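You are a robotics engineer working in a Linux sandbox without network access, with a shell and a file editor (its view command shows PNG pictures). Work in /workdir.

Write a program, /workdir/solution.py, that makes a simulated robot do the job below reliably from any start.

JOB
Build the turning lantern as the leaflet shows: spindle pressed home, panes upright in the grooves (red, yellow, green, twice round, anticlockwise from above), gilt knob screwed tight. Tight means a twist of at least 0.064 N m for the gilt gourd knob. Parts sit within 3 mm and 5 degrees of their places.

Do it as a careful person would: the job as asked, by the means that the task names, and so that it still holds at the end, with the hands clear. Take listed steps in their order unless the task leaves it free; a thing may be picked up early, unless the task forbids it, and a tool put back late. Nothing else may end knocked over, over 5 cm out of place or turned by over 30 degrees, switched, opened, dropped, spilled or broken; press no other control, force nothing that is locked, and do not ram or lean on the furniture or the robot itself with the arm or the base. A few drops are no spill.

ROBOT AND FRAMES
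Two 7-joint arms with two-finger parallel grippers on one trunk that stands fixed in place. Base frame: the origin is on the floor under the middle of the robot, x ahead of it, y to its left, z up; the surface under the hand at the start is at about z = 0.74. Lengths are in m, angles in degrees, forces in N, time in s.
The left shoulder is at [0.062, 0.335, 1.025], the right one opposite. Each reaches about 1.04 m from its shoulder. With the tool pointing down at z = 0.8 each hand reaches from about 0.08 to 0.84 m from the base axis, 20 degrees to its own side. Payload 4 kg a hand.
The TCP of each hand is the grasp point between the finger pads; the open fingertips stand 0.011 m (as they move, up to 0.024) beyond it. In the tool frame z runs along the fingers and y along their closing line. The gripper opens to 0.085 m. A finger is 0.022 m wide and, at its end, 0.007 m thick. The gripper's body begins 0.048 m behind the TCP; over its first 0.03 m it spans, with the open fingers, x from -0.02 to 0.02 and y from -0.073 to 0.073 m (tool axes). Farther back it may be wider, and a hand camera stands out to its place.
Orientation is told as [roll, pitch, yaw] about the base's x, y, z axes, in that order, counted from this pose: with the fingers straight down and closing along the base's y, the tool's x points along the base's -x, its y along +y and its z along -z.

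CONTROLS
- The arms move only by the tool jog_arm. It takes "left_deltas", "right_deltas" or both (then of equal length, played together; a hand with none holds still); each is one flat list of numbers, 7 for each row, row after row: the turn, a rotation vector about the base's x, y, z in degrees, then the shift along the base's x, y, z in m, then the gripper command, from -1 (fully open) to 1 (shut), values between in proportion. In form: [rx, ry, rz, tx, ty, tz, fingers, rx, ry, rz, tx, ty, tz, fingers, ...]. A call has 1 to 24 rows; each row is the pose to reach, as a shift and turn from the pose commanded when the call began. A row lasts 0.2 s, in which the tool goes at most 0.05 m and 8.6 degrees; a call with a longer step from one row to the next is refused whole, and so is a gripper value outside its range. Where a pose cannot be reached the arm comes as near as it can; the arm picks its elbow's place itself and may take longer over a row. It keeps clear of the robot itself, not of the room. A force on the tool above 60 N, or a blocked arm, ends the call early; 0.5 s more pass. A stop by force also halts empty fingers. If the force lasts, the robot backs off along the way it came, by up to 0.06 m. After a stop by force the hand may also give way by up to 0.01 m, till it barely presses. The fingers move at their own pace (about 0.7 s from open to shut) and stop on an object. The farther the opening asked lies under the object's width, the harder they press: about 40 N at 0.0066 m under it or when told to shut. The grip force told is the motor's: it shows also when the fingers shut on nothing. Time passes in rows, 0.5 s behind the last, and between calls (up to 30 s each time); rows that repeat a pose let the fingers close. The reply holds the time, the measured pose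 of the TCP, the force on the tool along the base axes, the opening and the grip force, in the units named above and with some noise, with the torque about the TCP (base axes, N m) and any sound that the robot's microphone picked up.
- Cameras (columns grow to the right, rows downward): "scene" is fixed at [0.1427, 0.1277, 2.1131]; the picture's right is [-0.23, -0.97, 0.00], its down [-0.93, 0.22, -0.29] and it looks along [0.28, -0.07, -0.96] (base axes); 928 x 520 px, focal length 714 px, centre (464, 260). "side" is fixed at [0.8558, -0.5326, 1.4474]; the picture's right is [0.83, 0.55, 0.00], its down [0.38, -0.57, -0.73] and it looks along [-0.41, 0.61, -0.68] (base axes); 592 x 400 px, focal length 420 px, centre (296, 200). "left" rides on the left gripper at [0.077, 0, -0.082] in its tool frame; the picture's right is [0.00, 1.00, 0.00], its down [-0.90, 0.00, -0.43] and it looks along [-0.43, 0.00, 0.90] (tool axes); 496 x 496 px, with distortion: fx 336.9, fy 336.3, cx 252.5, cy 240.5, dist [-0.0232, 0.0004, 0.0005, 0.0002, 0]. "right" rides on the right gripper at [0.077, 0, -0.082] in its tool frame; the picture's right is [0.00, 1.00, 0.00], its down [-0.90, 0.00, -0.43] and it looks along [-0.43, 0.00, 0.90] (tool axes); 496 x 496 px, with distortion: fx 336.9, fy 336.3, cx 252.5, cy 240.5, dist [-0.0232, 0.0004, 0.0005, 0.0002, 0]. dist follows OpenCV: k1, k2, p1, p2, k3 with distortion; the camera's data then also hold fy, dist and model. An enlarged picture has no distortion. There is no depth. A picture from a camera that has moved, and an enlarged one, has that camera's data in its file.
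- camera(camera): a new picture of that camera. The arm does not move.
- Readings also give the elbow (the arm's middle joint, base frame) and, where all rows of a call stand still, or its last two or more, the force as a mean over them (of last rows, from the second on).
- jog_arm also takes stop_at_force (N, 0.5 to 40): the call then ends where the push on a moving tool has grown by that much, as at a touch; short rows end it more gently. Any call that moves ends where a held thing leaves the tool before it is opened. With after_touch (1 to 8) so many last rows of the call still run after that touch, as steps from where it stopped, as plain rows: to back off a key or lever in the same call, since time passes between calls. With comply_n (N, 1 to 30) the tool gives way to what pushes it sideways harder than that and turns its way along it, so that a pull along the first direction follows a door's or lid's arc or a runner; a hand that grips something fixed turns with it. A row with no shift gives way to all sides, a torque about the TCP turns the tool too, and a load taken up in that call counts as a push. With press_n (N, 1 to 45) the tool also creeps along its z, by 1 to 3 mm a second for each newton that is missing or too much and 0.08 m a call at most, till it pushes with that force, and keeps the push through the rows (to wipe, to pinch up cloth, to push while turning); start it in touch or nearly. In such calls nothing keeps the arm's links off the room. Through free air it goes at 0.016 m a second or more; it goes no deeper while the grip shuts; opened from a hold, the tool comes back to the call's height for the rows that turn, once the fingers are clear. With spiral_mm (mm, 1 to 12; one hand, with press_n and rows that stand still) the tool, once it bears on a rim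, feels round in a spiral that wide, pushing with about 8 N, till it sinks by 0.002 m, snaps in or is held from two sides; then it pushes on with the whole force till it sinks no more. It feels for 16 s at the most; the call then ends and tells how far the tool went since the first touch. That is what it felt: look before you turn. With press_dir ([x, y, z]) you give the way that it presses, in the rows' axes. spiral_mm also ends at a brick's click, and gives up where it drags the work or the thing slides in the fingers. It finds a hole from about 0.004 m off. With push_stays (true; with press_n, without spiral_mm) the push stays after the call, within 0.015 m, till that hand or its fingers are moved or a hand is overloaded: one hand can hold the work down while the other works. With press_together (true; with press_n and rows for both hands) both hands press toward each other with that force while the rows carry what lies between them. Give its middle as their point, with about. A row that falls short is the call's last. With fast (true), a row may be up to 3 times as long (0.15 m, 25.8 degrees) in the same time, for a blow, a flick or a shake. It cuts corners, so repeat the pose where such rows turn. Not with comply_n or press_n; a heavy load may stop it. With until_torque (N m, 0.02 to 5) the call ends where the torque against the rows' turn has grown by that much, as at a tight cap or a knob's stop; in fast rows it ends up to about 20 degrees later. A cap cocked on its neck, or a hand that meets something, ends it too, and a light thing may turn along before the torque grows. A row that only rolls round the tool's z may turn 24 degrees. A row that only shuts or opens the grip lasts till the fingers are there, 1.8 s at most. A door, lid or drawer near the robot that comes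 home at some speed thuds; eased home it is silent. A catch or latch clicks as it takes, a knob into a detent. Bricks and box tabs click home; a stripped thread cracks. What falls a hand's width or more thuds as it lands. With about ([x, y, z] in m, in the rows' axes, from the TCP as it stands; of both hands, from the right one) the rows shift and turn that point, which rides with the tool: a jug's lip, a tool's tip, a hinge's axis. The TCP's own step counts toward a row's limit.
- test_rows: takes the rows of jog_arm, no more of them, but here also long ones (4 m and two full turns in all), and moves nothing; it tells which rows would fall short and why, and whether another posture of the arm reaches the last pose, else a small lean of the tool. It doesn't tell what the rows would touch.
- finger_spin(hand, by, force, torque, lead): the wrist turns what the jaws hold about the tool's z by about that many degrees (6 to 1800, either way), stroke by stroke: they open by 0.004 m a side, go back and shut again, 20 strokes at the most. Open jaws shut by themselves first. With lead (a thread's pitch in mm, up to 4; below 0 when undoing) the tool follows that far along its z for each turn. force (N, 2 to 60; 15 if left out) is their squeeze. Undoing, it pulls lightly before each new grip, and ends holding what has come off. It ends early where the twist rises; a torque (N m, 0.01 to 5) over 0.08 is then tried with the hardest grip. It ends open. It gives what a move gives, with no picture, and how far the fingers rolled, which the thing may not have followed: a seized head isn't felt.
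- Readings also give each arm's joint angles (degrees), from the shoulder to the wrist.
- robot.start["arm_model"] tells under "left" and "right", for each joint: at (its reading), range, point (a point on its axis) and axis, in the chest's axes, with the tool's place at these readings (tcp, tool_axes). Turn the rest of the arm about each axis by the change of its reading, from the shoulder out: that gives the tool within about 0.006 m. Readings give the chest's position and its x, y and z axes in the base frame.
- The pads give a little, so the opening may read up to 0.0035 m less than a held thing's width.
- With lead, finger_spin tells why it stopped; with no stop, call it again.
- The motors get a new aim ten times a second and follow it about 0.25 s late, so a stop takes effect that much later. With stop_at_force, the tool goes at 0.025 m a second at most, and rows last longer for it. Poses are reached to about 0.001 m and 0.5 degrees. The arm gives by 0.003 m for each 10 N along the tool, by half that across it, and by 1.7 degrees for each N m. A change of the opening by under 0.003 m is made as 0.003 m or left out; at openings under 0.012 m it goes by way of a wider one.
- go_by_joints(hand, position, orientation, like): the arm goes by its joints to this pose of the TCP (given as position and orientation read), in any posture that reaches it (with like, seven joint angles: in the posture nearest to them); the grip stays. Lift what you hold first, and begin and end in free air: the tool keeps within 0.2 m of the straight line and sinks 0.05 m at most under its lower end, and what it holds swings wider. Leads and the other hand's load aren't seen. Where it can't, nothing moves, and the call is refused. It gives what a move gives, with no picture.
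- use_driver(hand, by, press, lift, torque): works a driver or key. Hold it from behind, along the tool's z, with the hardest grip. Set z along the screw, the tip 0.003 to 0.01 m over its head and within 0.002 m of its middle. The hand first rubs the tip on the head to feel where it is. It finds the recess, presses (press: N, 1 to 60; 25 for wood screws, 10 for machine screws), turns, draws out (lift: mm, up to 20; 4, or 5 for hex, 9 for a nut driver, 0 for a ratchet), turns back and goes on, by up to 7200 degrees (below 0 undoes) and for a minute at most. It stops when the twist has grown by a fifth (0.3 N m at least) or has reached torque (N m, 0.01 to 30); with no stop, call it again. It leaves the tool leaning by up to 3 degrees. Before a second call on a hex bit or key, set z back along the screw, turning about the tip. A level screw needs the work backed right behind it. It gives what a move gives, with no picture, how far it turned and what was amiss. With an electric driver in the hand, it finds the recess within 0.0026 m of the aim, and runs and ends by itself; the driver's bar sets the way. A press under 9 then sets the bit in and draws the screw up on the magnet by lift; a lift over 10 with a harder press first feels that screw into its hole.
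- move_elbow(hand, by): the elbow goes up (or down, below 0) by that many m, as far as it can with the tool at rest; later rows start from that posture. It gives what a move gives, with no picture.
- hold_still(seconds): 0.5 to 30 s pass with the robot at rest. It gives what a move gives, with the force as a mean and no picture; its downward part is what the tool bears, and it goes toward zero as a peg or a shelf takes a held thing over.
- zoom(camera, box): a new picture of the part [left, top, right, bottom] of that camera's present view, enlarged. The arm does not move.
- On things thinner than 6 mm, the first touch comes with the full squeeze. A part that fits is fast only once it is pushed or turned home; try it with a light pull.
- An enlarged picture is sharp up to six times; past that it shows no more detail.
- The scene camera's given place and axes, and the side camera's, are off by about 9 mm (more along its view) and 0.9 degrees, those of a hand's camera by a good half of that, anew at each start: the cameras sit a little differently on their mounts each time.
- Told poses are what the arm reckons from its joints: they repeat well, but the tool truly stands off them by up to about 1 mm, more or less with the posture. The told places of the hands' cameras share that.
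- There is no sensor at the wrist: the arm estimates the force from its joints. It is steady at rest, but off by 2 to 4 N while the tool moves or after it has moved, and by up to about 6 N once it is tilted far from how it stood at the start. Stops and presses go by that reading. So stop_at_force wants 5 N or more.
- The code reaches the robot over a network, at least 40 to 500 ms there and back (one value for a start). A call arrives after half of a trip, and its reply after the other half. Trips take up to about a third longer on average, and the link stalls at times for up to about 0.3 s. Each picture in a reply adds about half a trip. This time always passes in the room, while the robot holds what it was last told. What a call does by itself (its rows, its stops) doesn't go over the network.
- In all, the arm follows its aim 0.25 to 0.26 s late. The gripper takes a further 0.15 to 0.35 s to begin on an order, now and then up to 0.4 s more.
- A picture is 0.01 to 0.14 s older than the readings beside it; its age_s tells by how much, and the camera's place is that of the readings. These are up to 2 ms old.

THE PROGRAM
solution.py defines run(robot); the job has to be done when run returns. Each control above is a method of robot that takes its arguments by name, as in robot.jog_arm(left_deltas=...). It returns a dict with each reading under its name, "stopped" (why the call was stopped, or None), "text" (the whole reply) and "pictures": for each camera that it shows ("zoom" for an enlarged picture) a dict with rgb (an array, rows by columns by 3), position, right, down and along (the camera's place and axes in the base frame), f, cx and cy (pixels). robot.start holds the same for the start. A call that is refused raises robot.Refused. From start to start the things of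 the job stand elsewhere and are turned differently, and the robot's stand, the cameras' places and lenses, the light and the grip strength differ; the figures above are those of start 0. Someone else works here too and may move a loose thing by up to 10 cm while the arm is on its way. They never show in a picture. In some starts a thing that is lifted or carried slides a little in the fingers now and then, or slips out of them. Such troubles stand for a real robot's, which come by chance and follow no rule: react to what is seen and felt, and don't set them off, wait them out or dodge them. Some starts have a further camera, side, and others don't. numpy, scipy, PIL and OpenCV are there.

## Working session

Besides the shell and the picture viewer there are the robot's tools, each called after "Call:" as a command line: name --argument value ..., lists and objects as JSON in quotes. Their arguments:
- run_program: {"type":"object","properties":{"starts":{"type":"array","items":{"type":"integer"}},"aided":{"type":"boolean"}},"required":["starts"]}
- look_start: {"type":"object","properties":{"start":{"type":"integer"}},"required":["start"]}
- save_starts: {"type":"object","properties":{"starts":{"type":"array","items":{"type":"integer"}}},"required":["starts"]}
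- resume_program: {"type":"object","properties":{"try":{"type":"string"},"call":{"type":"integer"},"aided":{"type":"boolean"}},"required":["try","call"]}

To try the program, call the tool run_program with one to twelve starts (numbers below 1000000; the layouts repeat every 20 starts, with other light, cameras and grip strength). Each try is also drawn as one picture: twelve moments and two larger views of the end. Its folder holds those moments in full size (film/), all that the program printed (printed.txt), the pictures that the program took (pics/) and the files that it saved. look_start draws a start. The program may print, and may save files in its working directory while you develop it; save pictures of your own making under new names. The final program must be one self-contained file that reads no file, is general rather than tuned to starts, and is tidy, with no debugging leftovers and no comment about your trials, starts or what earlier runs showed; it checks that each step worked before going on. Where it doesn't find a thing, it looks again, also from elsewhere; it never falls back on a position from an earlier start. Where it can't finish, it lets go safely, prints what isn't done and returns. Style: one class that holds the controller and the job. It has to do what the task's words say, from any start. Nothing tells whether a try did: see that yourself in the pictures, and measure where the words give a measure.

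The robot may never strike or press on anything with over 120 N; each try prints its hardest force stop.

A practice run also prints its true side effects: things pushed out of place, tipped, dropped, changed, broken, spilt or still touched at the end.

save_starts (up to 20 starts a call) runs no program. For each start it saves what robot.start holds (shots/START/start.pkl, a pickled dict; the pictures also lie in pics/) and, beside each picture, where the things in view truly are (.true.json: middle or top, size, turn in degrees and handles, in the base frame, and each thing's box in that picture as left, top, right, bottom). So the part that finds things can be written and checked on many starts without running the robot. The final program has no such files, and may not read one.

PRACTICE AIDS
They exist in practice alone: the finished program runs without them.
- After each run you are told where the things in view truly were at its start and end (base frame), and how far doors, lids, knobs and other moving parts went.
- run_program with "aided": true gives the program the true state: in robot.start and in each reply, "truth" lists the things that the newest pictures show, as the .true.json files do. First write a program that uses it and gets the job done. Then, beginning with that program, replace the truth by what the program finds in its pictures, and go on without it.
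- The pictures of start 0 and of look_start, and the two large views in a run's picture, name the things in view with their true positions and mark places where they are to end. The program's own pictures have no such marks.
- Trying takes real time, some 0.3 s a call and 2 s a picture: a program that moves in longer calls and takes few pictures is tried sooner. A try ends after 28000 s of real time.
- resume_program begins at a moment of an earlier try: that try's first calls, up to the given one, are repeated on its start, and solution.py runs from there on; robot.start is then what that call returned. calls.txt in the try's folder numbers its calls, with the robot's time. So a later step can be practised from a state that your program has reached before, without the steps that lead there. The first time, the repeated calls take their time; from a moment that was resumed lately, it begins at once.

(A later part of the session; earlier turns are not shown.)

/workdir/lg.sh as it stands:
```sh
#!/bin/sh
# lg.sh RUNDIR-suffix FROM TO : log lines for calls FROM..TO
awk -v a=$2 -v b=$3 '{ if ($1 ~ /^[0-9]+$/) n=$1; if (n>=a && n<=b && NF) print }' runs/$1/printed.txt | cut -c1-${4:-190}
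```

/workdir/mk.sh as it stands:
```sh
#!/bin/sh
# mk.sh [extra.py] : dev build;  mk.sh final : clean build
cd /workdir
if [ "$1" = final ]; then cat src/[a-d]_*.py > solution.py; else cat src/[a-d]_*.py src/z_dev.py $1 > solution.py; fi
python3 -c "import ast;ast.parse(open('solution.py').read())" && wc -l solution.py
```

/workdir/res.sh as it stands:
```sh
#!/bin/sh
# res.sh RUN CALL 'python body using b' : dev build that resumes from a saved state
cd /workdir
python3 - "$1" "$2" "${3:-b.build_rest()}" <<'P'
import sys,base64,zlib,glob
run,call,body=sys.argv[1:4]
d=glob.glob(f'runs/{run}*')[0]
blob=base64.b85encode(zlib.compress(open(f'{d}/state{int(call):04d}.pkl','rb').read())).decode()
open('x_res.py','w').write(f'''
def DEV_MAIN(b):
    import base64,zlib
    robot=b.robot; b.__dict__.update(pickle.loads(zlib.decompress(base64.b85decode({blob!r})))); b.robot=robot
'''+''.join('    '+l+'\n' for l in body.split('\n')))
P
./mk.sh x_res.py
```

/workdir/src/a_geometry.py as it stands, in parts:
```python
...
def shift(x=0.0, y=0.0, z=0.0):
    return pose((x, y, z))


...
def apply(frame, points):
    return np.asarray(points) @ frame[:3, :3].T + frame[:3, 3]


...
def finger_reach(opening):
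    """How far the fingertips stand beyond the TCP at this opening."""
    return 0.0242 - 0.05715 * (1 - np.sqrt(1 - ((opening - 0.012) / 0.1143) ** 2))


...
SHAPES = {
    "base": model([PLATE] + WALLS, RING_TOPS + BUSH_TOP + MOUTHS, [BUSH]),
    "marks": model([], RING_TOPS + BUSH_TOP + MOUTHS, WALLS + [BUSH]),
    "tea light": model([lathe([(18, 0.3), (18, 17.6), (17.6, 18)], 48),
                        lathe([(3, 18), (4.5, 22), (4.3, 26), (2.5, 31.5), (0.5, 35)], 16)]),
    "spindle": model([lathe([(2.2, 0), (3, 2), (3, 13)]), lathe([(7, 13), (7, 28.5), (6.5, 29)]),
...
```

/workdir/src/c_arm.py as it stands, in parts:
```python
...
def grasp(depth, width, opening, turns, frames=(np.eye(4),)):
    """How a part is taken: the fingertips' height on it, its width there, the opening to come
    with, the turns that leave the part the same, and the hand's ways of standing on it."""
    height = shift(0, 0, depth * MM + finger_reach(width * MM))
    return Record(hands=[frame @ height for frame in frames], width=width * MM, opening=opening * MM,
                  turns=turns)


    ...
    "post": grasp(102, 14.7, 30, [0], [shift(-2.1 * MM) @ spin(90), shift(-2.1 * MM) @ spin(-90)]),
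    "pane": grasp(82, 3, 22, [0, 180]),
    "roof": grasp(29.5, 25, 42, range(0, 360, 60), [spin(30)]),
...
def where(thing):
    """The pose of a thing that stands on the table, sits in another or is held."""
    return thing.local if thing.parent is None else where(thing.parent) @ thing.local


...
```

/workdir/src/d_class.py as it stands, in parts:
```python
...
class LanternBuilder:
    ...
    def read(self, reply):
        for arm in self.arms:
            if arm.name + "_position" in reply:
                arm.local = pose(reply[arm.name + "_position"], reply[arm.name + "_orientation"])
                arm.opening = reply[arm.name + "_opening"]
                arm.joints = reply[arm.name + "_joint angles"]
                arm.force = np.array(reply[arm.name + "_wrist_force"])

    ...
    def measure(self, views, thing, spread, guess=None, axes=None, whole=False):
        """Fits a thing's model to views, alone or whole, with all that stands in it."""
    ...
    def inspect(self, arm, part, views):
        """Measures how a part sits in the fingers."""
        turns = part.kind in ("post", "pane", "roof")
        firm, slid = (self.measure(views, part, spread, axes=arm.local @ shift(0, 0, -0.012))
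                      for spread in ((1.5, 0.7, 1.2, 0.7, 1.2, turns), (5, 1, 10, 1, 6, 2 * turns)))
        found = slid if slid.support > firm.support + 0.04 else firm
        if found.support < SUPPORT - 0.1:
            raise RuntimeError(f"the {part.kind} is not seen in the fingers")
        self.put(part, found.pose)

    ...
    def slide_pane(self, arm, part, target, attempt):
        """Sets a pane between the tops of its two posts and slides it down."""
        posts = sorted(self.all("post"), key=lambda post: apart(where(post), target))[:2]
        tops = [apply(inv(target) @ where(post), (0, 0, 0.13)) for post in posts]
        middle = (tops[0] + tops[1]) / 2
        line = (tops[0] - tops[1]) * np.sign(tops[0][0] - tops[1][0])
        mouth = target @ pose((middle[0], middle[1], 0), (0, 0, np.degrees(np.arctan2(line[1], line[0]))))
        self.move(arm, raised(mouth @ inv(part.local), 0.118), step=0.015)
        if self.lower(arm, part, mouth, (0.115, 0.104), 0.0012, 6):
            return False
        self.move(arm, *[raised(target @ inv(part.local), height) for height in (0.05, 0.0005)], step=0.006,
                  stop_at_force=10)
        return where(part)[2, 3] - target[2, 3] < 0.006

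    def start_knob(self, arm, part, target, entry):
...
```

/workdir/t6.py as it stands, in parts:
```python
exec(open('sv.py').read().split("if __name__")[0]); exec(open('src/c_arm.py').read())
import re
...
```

View /tmp/m.png

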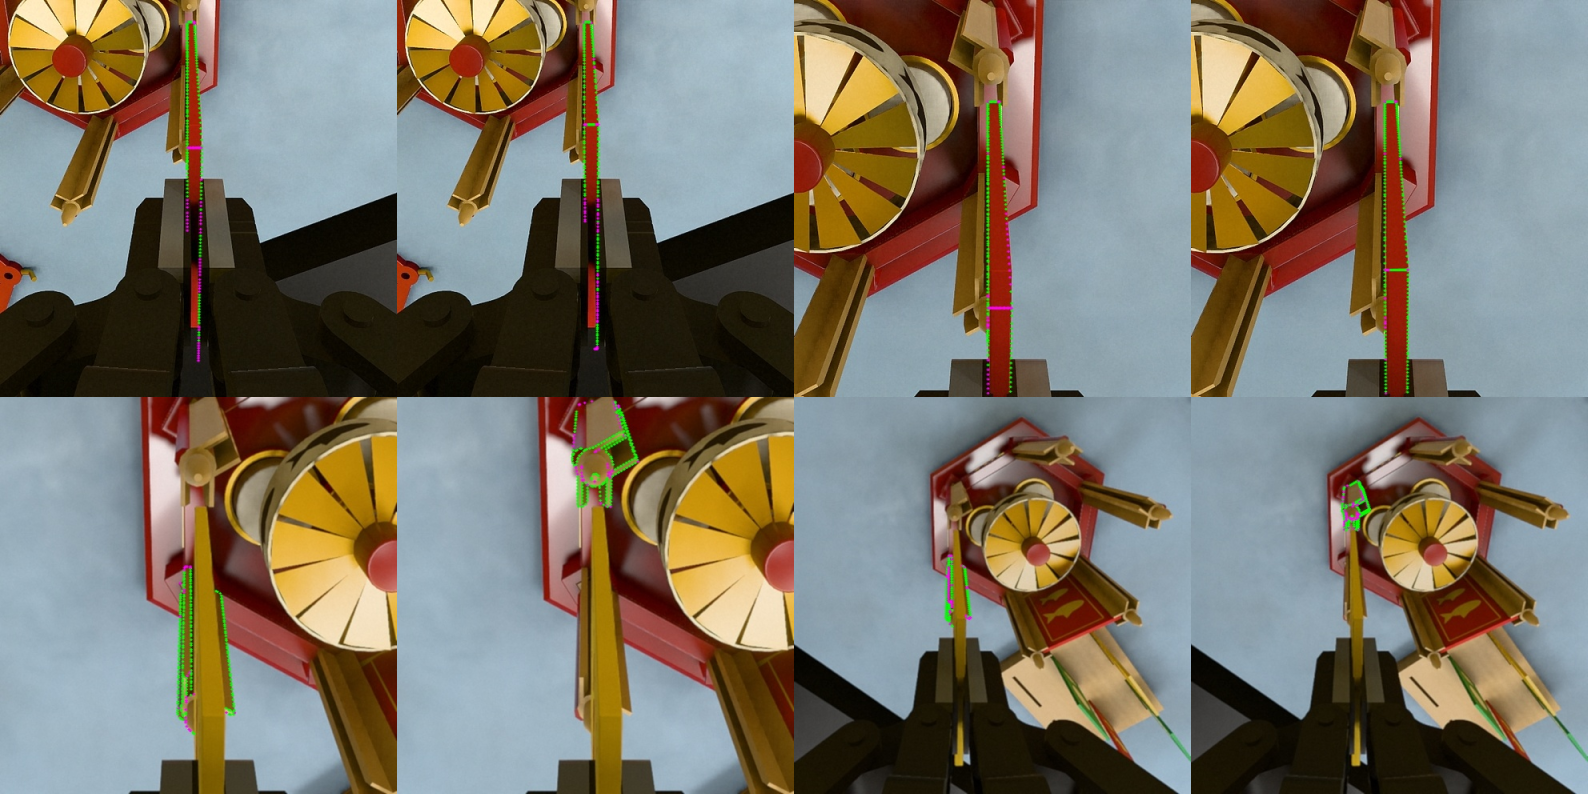

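```bash
cd /workdir && for d in 019_start21 019_start23 019_start24 020_start27; do echo == $d; grep -a -E "stop_at_force': 10|SEATED pane" runs/$d/printed.txt | cut -c1-135 | sed 's/{.*}//;s/j3.*j7 [-0-9]*//' | grep -v "SEATED"; done; ./lg.sh 020_start27 278 286 165 | grep -v post
```

```text
== 019_start21
 249  514.2   jog r 20  [490.4 3.3 882.5|-0.2 -0.2 -113.8] w2.8 F [-0.2, 0.3, 5.2]  
 265  543.9   jog r 20  [497.4 -60.8 881.7|-0.1 -0.3 -53.6] w2.8 F [0.8, 0.1, 3.8]  
 281  574.0   jog r 20  [556.9 -87.9 882.5|-0.2 -0.3 -174.1] w2.8 F [1.2, 1.2, 2.5]  
 302  613.1   jog r 19  [607.8 -50.0 898.2|0.6 0.2 -113.9] w2.8 F [0.7, 0.3, 8.9]  
 318  642.8   jog r 20  [601.2 15.9 882.2|-0.2 0.4 -53.5] w2.8 F [1.0, 1.6, 3.4]  
 334  673.7   jog r 20  [542.5 41.4 881.6|-0.3 -0.3 -173.5] w2.8 F [0.3, 1.5, 3.3]  
== 019_start23
 235  494.6   jog r 19  [612.3 -43.5 881.6|-0.3 0.2 72.0] w2.9 F [2.6, 0.1, -1.1]  
 251  524.2   jog r 19  [501.8 -65.9 882.1|-0.2 0.1 131.8] w2.9 F [1.5, 0.7, 0.2]  
 268  555.9   jog r 20  [563.9 -86.8 882.0|0.0 0.8 -167.5] w2.9 F [-0.6, 0.7, 0.4]  
 285  591.0   jog r 19  [489.2 -2.1 882.0|0.6 -0.3 -107.9] w2.9 F [0.6, 0.6, -0.4]  
 301  620.8   jog r 19  [599.2 19.5 882.4|0.1 0.0 -48.1] w2.9 F [2.3, 1.0, -0.1]  
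 317  652.3   jog r 19  [536.7 40.6 882.2|0.4 0.2 -168.0] w2.9 F [1.8, 0.4, -0.6]  
== 019_start24
 218  488.0   jog r 20  [562.7 22.1 882.4|-0.3 -0.2 -115.7] w2.8 F [1.2, -0.9, 1.0]  
 234  520.4   jog r 19  [450.3 14.3 881.8|-0.0 0.1 -55.5] w2.8 F [1.1, -0.7, 1.9]  
 251  554.3   jog r 20  [509.2 -15.0 886.8|-0.3 0.2 -175.9] w2.8 F [-0.1, -2.5, 8.8]  
 268  590.9   jog r 20  [446.2 77.9 886.6|-0.2 0.2 -115.4] w2.8 F [0.4, -1.5, 2.3]  
 284  623.0   jog r 20  [558.5 86.6 881.9|-0.2 -0.3 -55.6] w2.8 F [0.6, -1.4, 2.2]  
== 020_start27
 230  433.3   jog r 20  [435.3 -76.8 895.7|-0.4 1.7 153.9] w2.9 F [1.3, -2.2, 1.3]  STOP  row 19 (rig
 238  448.5   jog r 19  [435.2 -75.4 895.5|-0.1 2.2 153.5] w2.9 F [1.4, -0.4, 1.3]  STOP  row 19 (rig
 253  470.4   jog r 20  [434.9 -75.3 894.8|-0.3 2.9 153.4] w2.9 F [0.2, -1.9, 0.2]  STOP  row 20 (rig
 267  500.8   jog r 20  [492.0 40.9 894.9|-0.4 3.5 152.9] w2.9 F [0.5, -0.2, 1.5]  STOP  row 20 (righ
 275  516.0   jog r 20  [492.4 40.8 894.7|-0.4 3.7 152.9] w2.9 F [-0.3, 0.0, 1.7]  STOP  row 20 (righ
 283  530.8   jog r 20  [491.6 41.4 899.2|-0.3 4.0 152.8] w2.9 F [0.3, -0.5, 6.3]  
 302  565.2   jog r 19  [430.2 36.4 882.3|-0.2 -0.2 -146.5] w2.9 F [0.0, -0.1, 2.4]  
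 319  596.7   jog r 20  [529.8 -13.4 888.3|-0.2 0.2 93.0] w2.9 F [0.6, 0.1, 3.8]  STOP  row 20 (righ
 327  612.2   jog r 19  [530.0 -13.9 887.9|-0.2 -0.1 93.5] w2.9 F [0.0, -1.5, 3.1]  STOP  row 19 (ri
 343  641.8   jog r 20  [435.3 -76.8 882.0|-0.2 0.6 153.1] w2.9 F [0.0, -0.9, 3.2]  
 360  673.4   jog r 20  [501.1 -72.7 881.1|-0.1 0.1 -146.6] w2.9 F [-1.7, 1.5, 2.2]  
 377  704.9   jog r 19  [400.2 -22.2 882.6|-0.1 0.0 93.1] w2.9 F [0.3, 0.4, 2.8]  
 278  519.5   fit#122 base [465.2 -18.5 740.0|0.0 0.0 3.2] step [0.2, 0.0, -0.0, 0.0, -0.0, -0.0] sup 0.79 n500 t0.4
 280  519.5   fit#125 pane HELD [2.4 -0.1 -111.4|0.2 -3.6 0.3] step [-1.0, -0.0, -0.9, -0.0, 0.0, 0.1] sup 0.65 n886 t0.4
 280  519.5   fit#126 pane HELD [4.4 -0.1 -119.9|0.2 -4.2 0.3] step [0.0, 0.1, -9.5, -0.1, -0.6, 0.0] sup 0.71 n981 t0.4
 281  522.7   jog r 2  [490.7 41.8 1012.5|-0.2 4.1 152.8] w2.9 F [-0.3, 0.0, 2.8] j3 -46 j7 -88 
 282  525.9   jog r 13 {'stop_at_force': 6} [490.2 41.1 1000.2|-0.2 4.1 152.8] w2.9 F [1.3, 0.3, 2.1] j3 -46 j7 -89 
 283  530.8   jog r 20 {'stop_at_force': 10} [491.6 41.4 899.2|-0.3 4.0 152.8] w2.9 F [0.3, -0.5, 6.3] j3 -44 j7 -94 
 284  532.6   jog r 2  [491.3 41.4 899.2|-0.2 4.1 152.9] w14.7 F [0.2, 0.1, 1.0] j3 -44 j7 -94 
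 285  533.6   jog r 2  [490.7 41.4 941.3|-0.3 4.1 152.9] w14.7 F [-1.0, 1.9, 0.6] j3 -45 j7 -92 
 286  533.6   fit#127 pane [494.5 39.7 775.1|0.5 0.1 153.0] step [0.1, -0.1, -0.5, 0.5, 0.1, -0.1] sup 0.94 n360 t0.4
 286  533.6 SEATED pane 0
 286  533.6 INSTALL pane
```

```bash
cd /workdir && cat > endv.py <<'E'
import sys,cv2,numpy as np
ims=[]
for r in sys.argv[1:]:
    im=cv2.imread(f'runs/{r}/film.png'); ims.append(np.hstack([im[620:980,:640],im[620:980,760:1160]]))
rows=[np.hstack(ims[i:i+2]+[np.zeros_like(ims[0])]*(2-len(ims[i:i+2]))) for i in range(0,len(ims),2)]
cv2.imwrite('/tmp/m.png',np.vstack(rows))
E
for r in 020_start28 020_start30 020_start31 020_start37 020_start34; do ls runs/$r/pics | grep scene.png | tr '\n' ' '; echo; done; cat runs/020_start37/calls.txt | sed -n 300,312p | tr '\n' ';'; ls runs/020_start28/film
```

```text
000_scene.png 007_scene.png 043_scene.png 301_scene.png 342_scene.png 383_scene.png 
000_scene.png 007_scene.png 044_scene.png 060_scene.png 333_scene.png 343_scene.png 394_scene.png 
000_scene.png 007_scene.png 043_scene.png 
000_scene.png 007_scene.png 043_scene.png 349_scene.png 359_scene.png 
000_scene.png 007_scene.png 043_scene.png 367_scene.png 
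300 600.4 s jog_arm;301 602.0 s jog_arm;302 603.4 s jog_arm;303 604.5 s jog_arm;304 605.8 s jog_arm;305 610.9 s jog_arm;306 612.5 s jog_arm;307 612.8 s camera;308 613.2 s zoom;309 613.4 s zoom;310 621.8 s jog_arm;311 622.0 s zoom;312 625.1 s jog_arm;00_0s.png
01_40s.png
02_84s.png
03_112s.png
04_144s.png
05_188s.png
06_260s.png
07_324s.png
08_406s.png
09_507s.png
10_660s.png
11_721s.png
```

```bash
cd /workdir && ls runs/020_start30/pics | grep -A4 333_scene.png | tr '\n' ' ';  ls runs/020_start37/pics | grep -A6 349_scene.png | tr '\n' ' '; python3 - <<'P'
import cv2,numpy as np
def f(p,w=500):
    im=cv2.imread(p); return cv2.resize(im,(w,w),interpolation=cv2.INTER_CUBIC)
def e(r):
    im=cv2.imread(f'runs/{r}/film.png'); return cv2.resize(im[600:1000,760:1160],(500,500))
def s(r):
    im=cv2.imread(f'runs/{r}/film.png'); return cv2.resize(im[620:980,140:500],(500,500))
a=[f('runs/020_start30/pics/335_zoom.png'),f('runs/020_start37/pics/351_zoom.png'),e('020_start28')]
b=[s('020_start28'),s('020_start31'),e('020_start31')]
cv2.imwrite('/tmp/m.png',np.vstack([np.hstack(a),np.hstack(b)]))
P
```

```text
333_scene.png 334_zoom.json 334_zoom.png 335_zoom.json 335_zoom.png 349_scene.png 350_zoom.json 350_zoom.png 351_zoom.json 351_zoom.png 353_zoom.json 353_zoom.png 
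```

View /tmp/m.png

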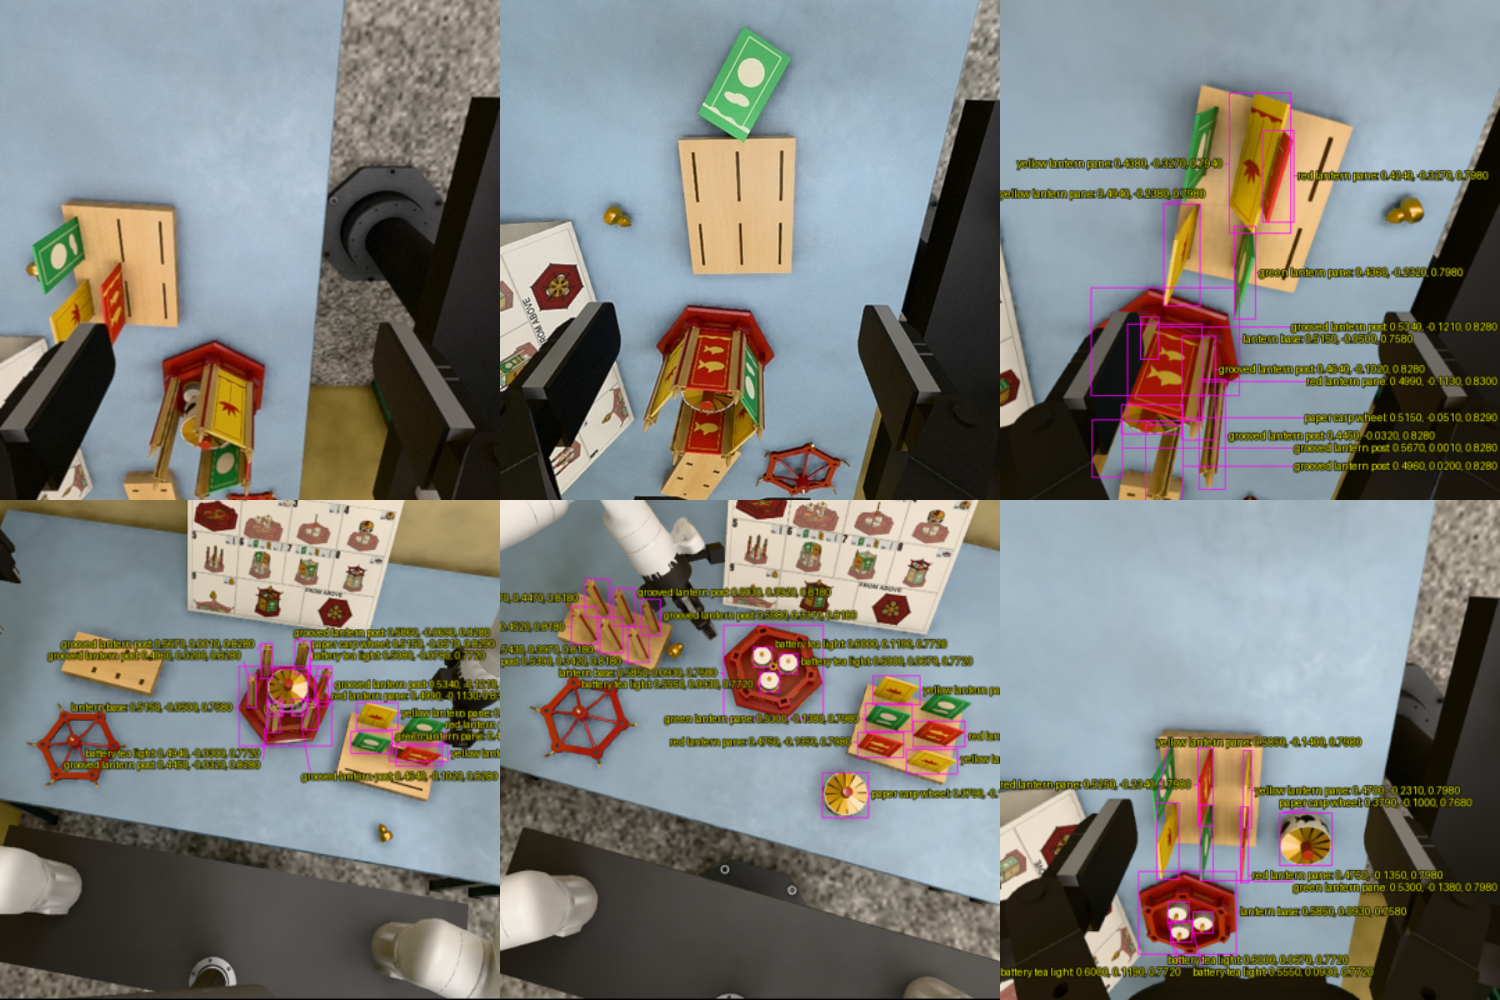

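```bash
cd /workdir && python3 - <<'P'
s=open('src/c_arm.py').read()
s=s.replace('"pane": grasp(82, 3, 22, [0, 180])','"pane": grasp(58, 3, 18, [0, 180])')
open('src/c_arm.py','w').write(s)
s=open('src/d_class.py').read()
s=s.replace('''                      for spread in ((1.5, 0.7, 1.2, 0.7, 1.2, turns), (5, 1, 10, 1, 6, 2 * turns)))''','''                      for spread, guess in (((1.5, 0.7, 1.2, 0.7, 1.2, turns), where(part)),
                                            ((1.5, 1, 500 * slack, 1, 2, 2 * turns), arm.local @ shift(0, 0, -slack / 2) @ part.local)))''')
s=s.replace('''        firm, slid = (self.measure(views, part, spread, axes=arm.local @ shift(0, 0, -0.012))''','''        slack = apply(part.local, np.vstack(SHAPES[part.kind].corners))[:, 2].max() + finger_reach(arm.opening)
        firm, slid = (self.measure(views, part, spread, guess, arm.local @ shift(0, 0, -0.012))''')
s=s.replace("        return where(part)[2, 3] - target[2, 3] < 0.006\n","        return where(part)[2, 3] - target[2, 3] < 0.03\n")
open('src/d_class.py','w').write(s)
P
ls runs/020_start37/state* runs/019_start25/state* | tail -40 | tr '\n' ' '; ./res.sh 019_start25 227 'b.build_rest()'
```

```text
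runs/019_start25/state0035.pkl runs/019_start25/state0049.pkl runs/019_start25/state0064.pkl runs/019_start25/state0079.pkl runs/019_start25/state0121.pkl runs/019_start25/state0138.pkl runs/019_start25/state0153.pkl runs/019_start25/state0167.pkl runs/019_start25/state0182.pkl runs/019_start25/state0197.pkl runs/019_start25/state0211.pkl runs/019_start25/state0226.pkl runs/019_start25/state0242.pkl runs/019_start25/state0247.pkl runs/020_start37/state0035.pkl runs/020_start37/state0049.pkl runs/020_start37/state0063.pkl runs/020_start37/state0078.pkl runs/020_start37/state0105.pkl runs/020_start37/state0120.pkl runs/020_start37/state0136.pkl runs/020_start37/state0150.pkl runs/020_start37/state0165.pkl runs/020_start37/state0180.pkl runs/020_start37/state0194.pkl runs/020_start37/state0209.pkl runs/020_start37/state0229.pkl runs/020_start37/state0246.pkl runs/020_start37/state0262.pkl runs/020_start37/state0278.pkl runs/020_start37/state0295.pkl runs/020_start37/state0302.pkl runs/020_start37/state0309.pkl runs/020_start37/state0319.pkl runs/020_start37/state0333.pkl 1573 solution.pyTraceback (most recent call last):
  File "<stdin>", line 4, in <module>
FileNotFoundError: [Errno 2] No such file or directory: 'runs/019_start25/state0227.pkl'
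```

```bash
cd /workdir && python3 - <<'P'
s=open('src/d_class.py').read()
s=s.replace('''        slack = apply(part.local, np.vstack(SHAPES[part.kind].corners))[:, 2].max() + finger_reach(arm.opening)
''','''        slack = min(apply(part.local, np.vstack(SHAPES[part.kind].corners))[:, 2].max() + finger_reach(arm.opening), 0.03)
''')
open('src/d_class.py','w').write(s)
P
./res.sh 019_start25 226 'for p in b.all("pane"): b.install(p)'
```

```text
1563 solution.py
```

Call:
resume_program --try "019_start25" --call 226

```text
start 25: the program ran to its end; ended at 483 s after 11 calls; force stops 0; side effects: none; picture: runs/021_start25/film.png
truly, at the start (base frame, m): lantern base middle [0.654, -0.034, 0.758], turned 24.0 degrees; battery tea light middle [0.47, 0.04, 0.757], turned -124.0 degrees; battery tea light middle [0.44, -0.269, 0.757], turned 108.0 degrees; battery tea light middle [0.559, -0.347, 0.757], turned -15.0 degrees; paper carp wheel middle [0.432, -0.173, 0.768], turned 38.0 degrees; grooved lantern post middle [0.647, 0.311, 0.818], turned -74.0 degrees; grooved lantern post middle [0.662, 0.258, 0.818], turned -74.0 degrees; grooved lantern post middle [0.678, 0.205, 0.818], turned -74.0 degrees; grooved lantern post middle [0.705, 0.328, 0.818], turned -74.0 degrees; grooved lantern post middle [0.72, 0.275, 0.818], turned -74.0 degrees; grooved lantern post middle [0.735, 0.222, 0.818], turned -74.0 degrees; red lantern pane middle [0.625, -0.274, 0.798], turned -78.0 degrees; yellow lantern pane middle [0.644, -0.368, 0.798], turned -78.0 degrees; green lantern pane middle [0.678, -0.262, 0.798], turned -78.0 degrees; red lantern pane middle [0.698, -0.356, 0.798], turned -78.0 degrees; yellow lantern pane middle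 [0.732, -0.251, 0.798], turned -78.0 degrees
truly, at the end (base frame, m): lantern base middle [0.548, -0.023, 0.758], turned 24.0 degrees; battery tea light middle [0.578, -0.026, 0.772], turned -175.0 degrees; battery tea light middle [0.53, -0.047, 0.772], turned -136.0 degrees; battery tea light middle [0.535, 0.004, 0.772], turned 52.0 degrees; paper carp wheel middle [0.547, -0.023, 0.829], turned 46.0 degrees; grooved lantern post middle [0.489, 0.02, 0.828], turned 144.0 degrees; grooved lantern post middle [0.54, -0.095, 0.828], turned -97.0 degrees; grooved lantern post middle [0.481, -0.052, 0.828], turned -156.0 degrees; grooved lantern post middle [0.556, 0.05, 0.828], turned 83.0 degrees; grooved lantern post middle [0.615, 0.006, 0.828], turned 24.0 degrees; grooved lantern post middle [0.607, -0.066, 0.828], turned -36.0 degrees; red lantern pane middle [0.622, -0.275, 0.798], turned -78.0 degrees; yellow lantern pane middle [0.644, -0.368, 0.798], turned -78.0 degrees; green lantern pane middle [0.678, -0.263, 0.798], turned -78.0 degrees; red lantern pane middle [0.697, -0.357, 0.798], turned -78.0 degrees; yellow lantern pane middle [0.732, -0.251, 0.798], turned -78.0 degrees
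```

```bash
cd /workdir; ./lg.sh 021_start25 226 246 150;  grep -a -E "stop_at_force': 10|SEATED pane|HELD|Error" runs/021_start25/printed.txt | cut -c1-135 | sed 's/{.*}//;s/j3.*j7 [-0-9]*//' | tail -20
```

```text
 226  457.8 INSTALL pane
 227  462.9   jog l 22  [512.1 210.6 1099.6|0.0 0.1 121.0] w85.3 F [1.7, 0.2, -1.0] j3 -24 j7 36 
 228  467.9   jog l 22  [459.7 400.0 1099.9|0.3 -0.1 -90.0] w85.3 F [1.0, 0.6, -1.0] j3 7 j7 -78 
 229  470.0   jog r 8  [671.3 -331.5 1009.8|0.1 -0.2 62.6] w84.7 F [0.5, -0.9, -1.1] j3 -10 j7 -120 
 230  470.0   fit#92 pane rack [690.0 -309.2 740.0|0.0 0.0 11.7] step [4.2, -5.0, 0.0, 0.0, 0.0, 1.7] sup 0.64 n500 t0.4
 230  470.0   fit#93 pane rack [690.0 -309.2 740.0|0.0 0.0 11.7] step [2.9, -0.9, 0.0, 0.0, 0.0, -2.3] sup 0.62 n500 t0.2
 231  474.0   jog r 12  [625.9 -273.5 888.2|0.1 0.0 101.8] w18.0 F [1.3, 0.1, -0.9] j3 -19 j7 -94 
 232  474.0   fit#94 pane [622.4 -273.7 744.0|1.8 -0.1 101.6] step [0.5, 4.0, 0.0, 1.8, -0.1, -0.1] sup 0.82 n500 t0.4
 233  475.4   jog r 2  [622.9 -274.6 882.2|0.0 0.0 101.8] w18.0 F [1.5, -1.3, -0.1] j3 -19 j7 -94 
 234  478.6   jog r 13 {'stop_at_force': 9} [622.4 -272.9 825.6|0.1 0.0 101.3] w18.0 F [1.0, -1.5, -1.2] j3 -17 j7 -95 
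 235  480.2   jog r 2  [622.4 -273.0 825.6|0.1 0.0 101.3] w2.9 F [1.1, -1.6, -1.2] j3 -17 j7 -95 
 236  481.8   jog r 5  [622.6 -273.1 850.0|0.1 0.0 101.3] w2.9 F [1.5, -1.1, -0.9] j3 -17 j7 -94 
 237  483.1   jog r 15  [621.8 -273.1 986.4|0.1 0.0 101.3] w0.0 F [2.3, -1.7, -1.3] j3 -19 j7 -92 STOP  row 4 (right hand): the held thing left the to
Traceback (most recent call last):
  File "solution.py", line 1554, in run
    DEV_MAIN(b)
    ~~~~~~~~^^^
  File "solution.py", line 1563, in DEV_MAIN
    for p in b.all("pane"): b.install(p)
                            ~~~~~~~~~^^^
  File "solution.py", line 1548, in install
    s.log('INSTALL',part.kind); s.save(); return super().install(part)
                                                 ~~~~~~~~~~~~~~~^^^^^^
  File "solution.py", line 1452, in install
    self.insert(arm, part)
    ~~~~~~~~~~~^^^^^^^^^^^
  File "solution.py", line 1352, in insert
    self.travel(arm, stand) if attempt == 0 else self.move(arm, stand)
    ~~~~~~~~~~~^^^^^^^^^^^^
  File "solution.py", line 878, in travel
    if self.follow(arm, frames):
       ~~~~~~~~~~~^^^^^^^^^^^^^
  File "solution.py", line 803, in follow
    self.lose(arm)
    ~~~~~~~~~^^^^^
  File "solution.py", line 827, in lose
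    raise RuntimeError(f"the {part.kind} slipped out of the fingers")
RuntimeError: the pane slipped out of the fingers
    raise RuntimeError(f"the  slipped out of the fingers")
RuntimeError: the pane slipped out of the fingers
```

```bash
cd /workdir && ls && wc -l src/* && cat mk.sh res.sh lg.sh sm.sh
```

```text
cal1.py
cal2.py
dev.py
endv.py
lay.py
ld.py
lg.sh
lib0.py
m0_cam.npy
m0_tcp.npy
m0_tcpp.npy
m0_tcpr.npy
m0r_cam.npy
m0r_tcp.npy
mk.sh
ml.npy
mont.py
mr.npy
pics
post_fit.pkl
post_fit2.pkl
res.sh
runs
shots
sm.sh
solution.py
src
start0
sv.py
t.py
t1.py
t2.py
t3.py
t4.py
t5.py
t6.py
v
vt.py
x_p.py
x_res.py
x_skip.py
  438 src/a_geometry.py
  171 src/b_colour.py
  126 src/c_arm.py
  765 src/d_class.py
   58 src/z_dev.py
 1558 total
#!/bin/sh
# mk.sh [extra.py] : dev build;  mk.sh final : clean build
cd /workdir
if [ "$1" = final ]; then cat src/[a-d]_*.py > solution.py; else cat src/[a-d]_*.py src/z_dev.py $1 > solution.py; fi
python3 -c "import ast;ast.parse(open('solution.py').read())" && wc -l solution.py
#!/bin/sh
# res.sh RUN CALL 'python body using b' : dev build that resumes from a saved state
cd /workdir
python3 - "$1" "$2" "${3:-b.build_rest()}" <<'P'
import sys,base64,zlib,glob
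run,call,body=sys.argv[1:4]
d=glob.glob(f'runs/{run}*')[0]
blob=base64.b85encode(zlib.compress(open(f'{d}/state{int(call):04d}.pkl','rb').read())).decode()
open('x_res.py','w').write(f'''
def DEV_MAIN(b):
    import base64,zlib
    robot=b.robot; b.__dict__.update(pickle.loads(zlib.decompress(base64.b85decode({blob!r})))); b.robot=robot
'''+''.join('    '+l+'\n' for l in body.split('\n')))
P
./mk.sh x_res.py
#!/bin/sh
# lg.sh RUNDIR-suffix FROM TO : log lines for calls FROM..TO
awk -v a=$2 -v b=$3 '{ if ($1 ~ /^[0-9]+$/) n=$1; if (n>=a && n<=b && NF) print }' runs/$1/printed.txt | cut -c1-${4:-190}
#!/bin/sh
for d in runs/$1_*; do echo "== $d seated $(grep -a -c ' SEATED' $d/printed.txt)"; awk '{ if ($1 ~ /^[0-9]+$/) n=$1; if ($0 ~ /TROUBLE|NOT-SEATED|Error|LOST|thud|crack/) print n": "$0 }' $d/printed.txt | cut -c1-${2:-150} | tail -12; done
```

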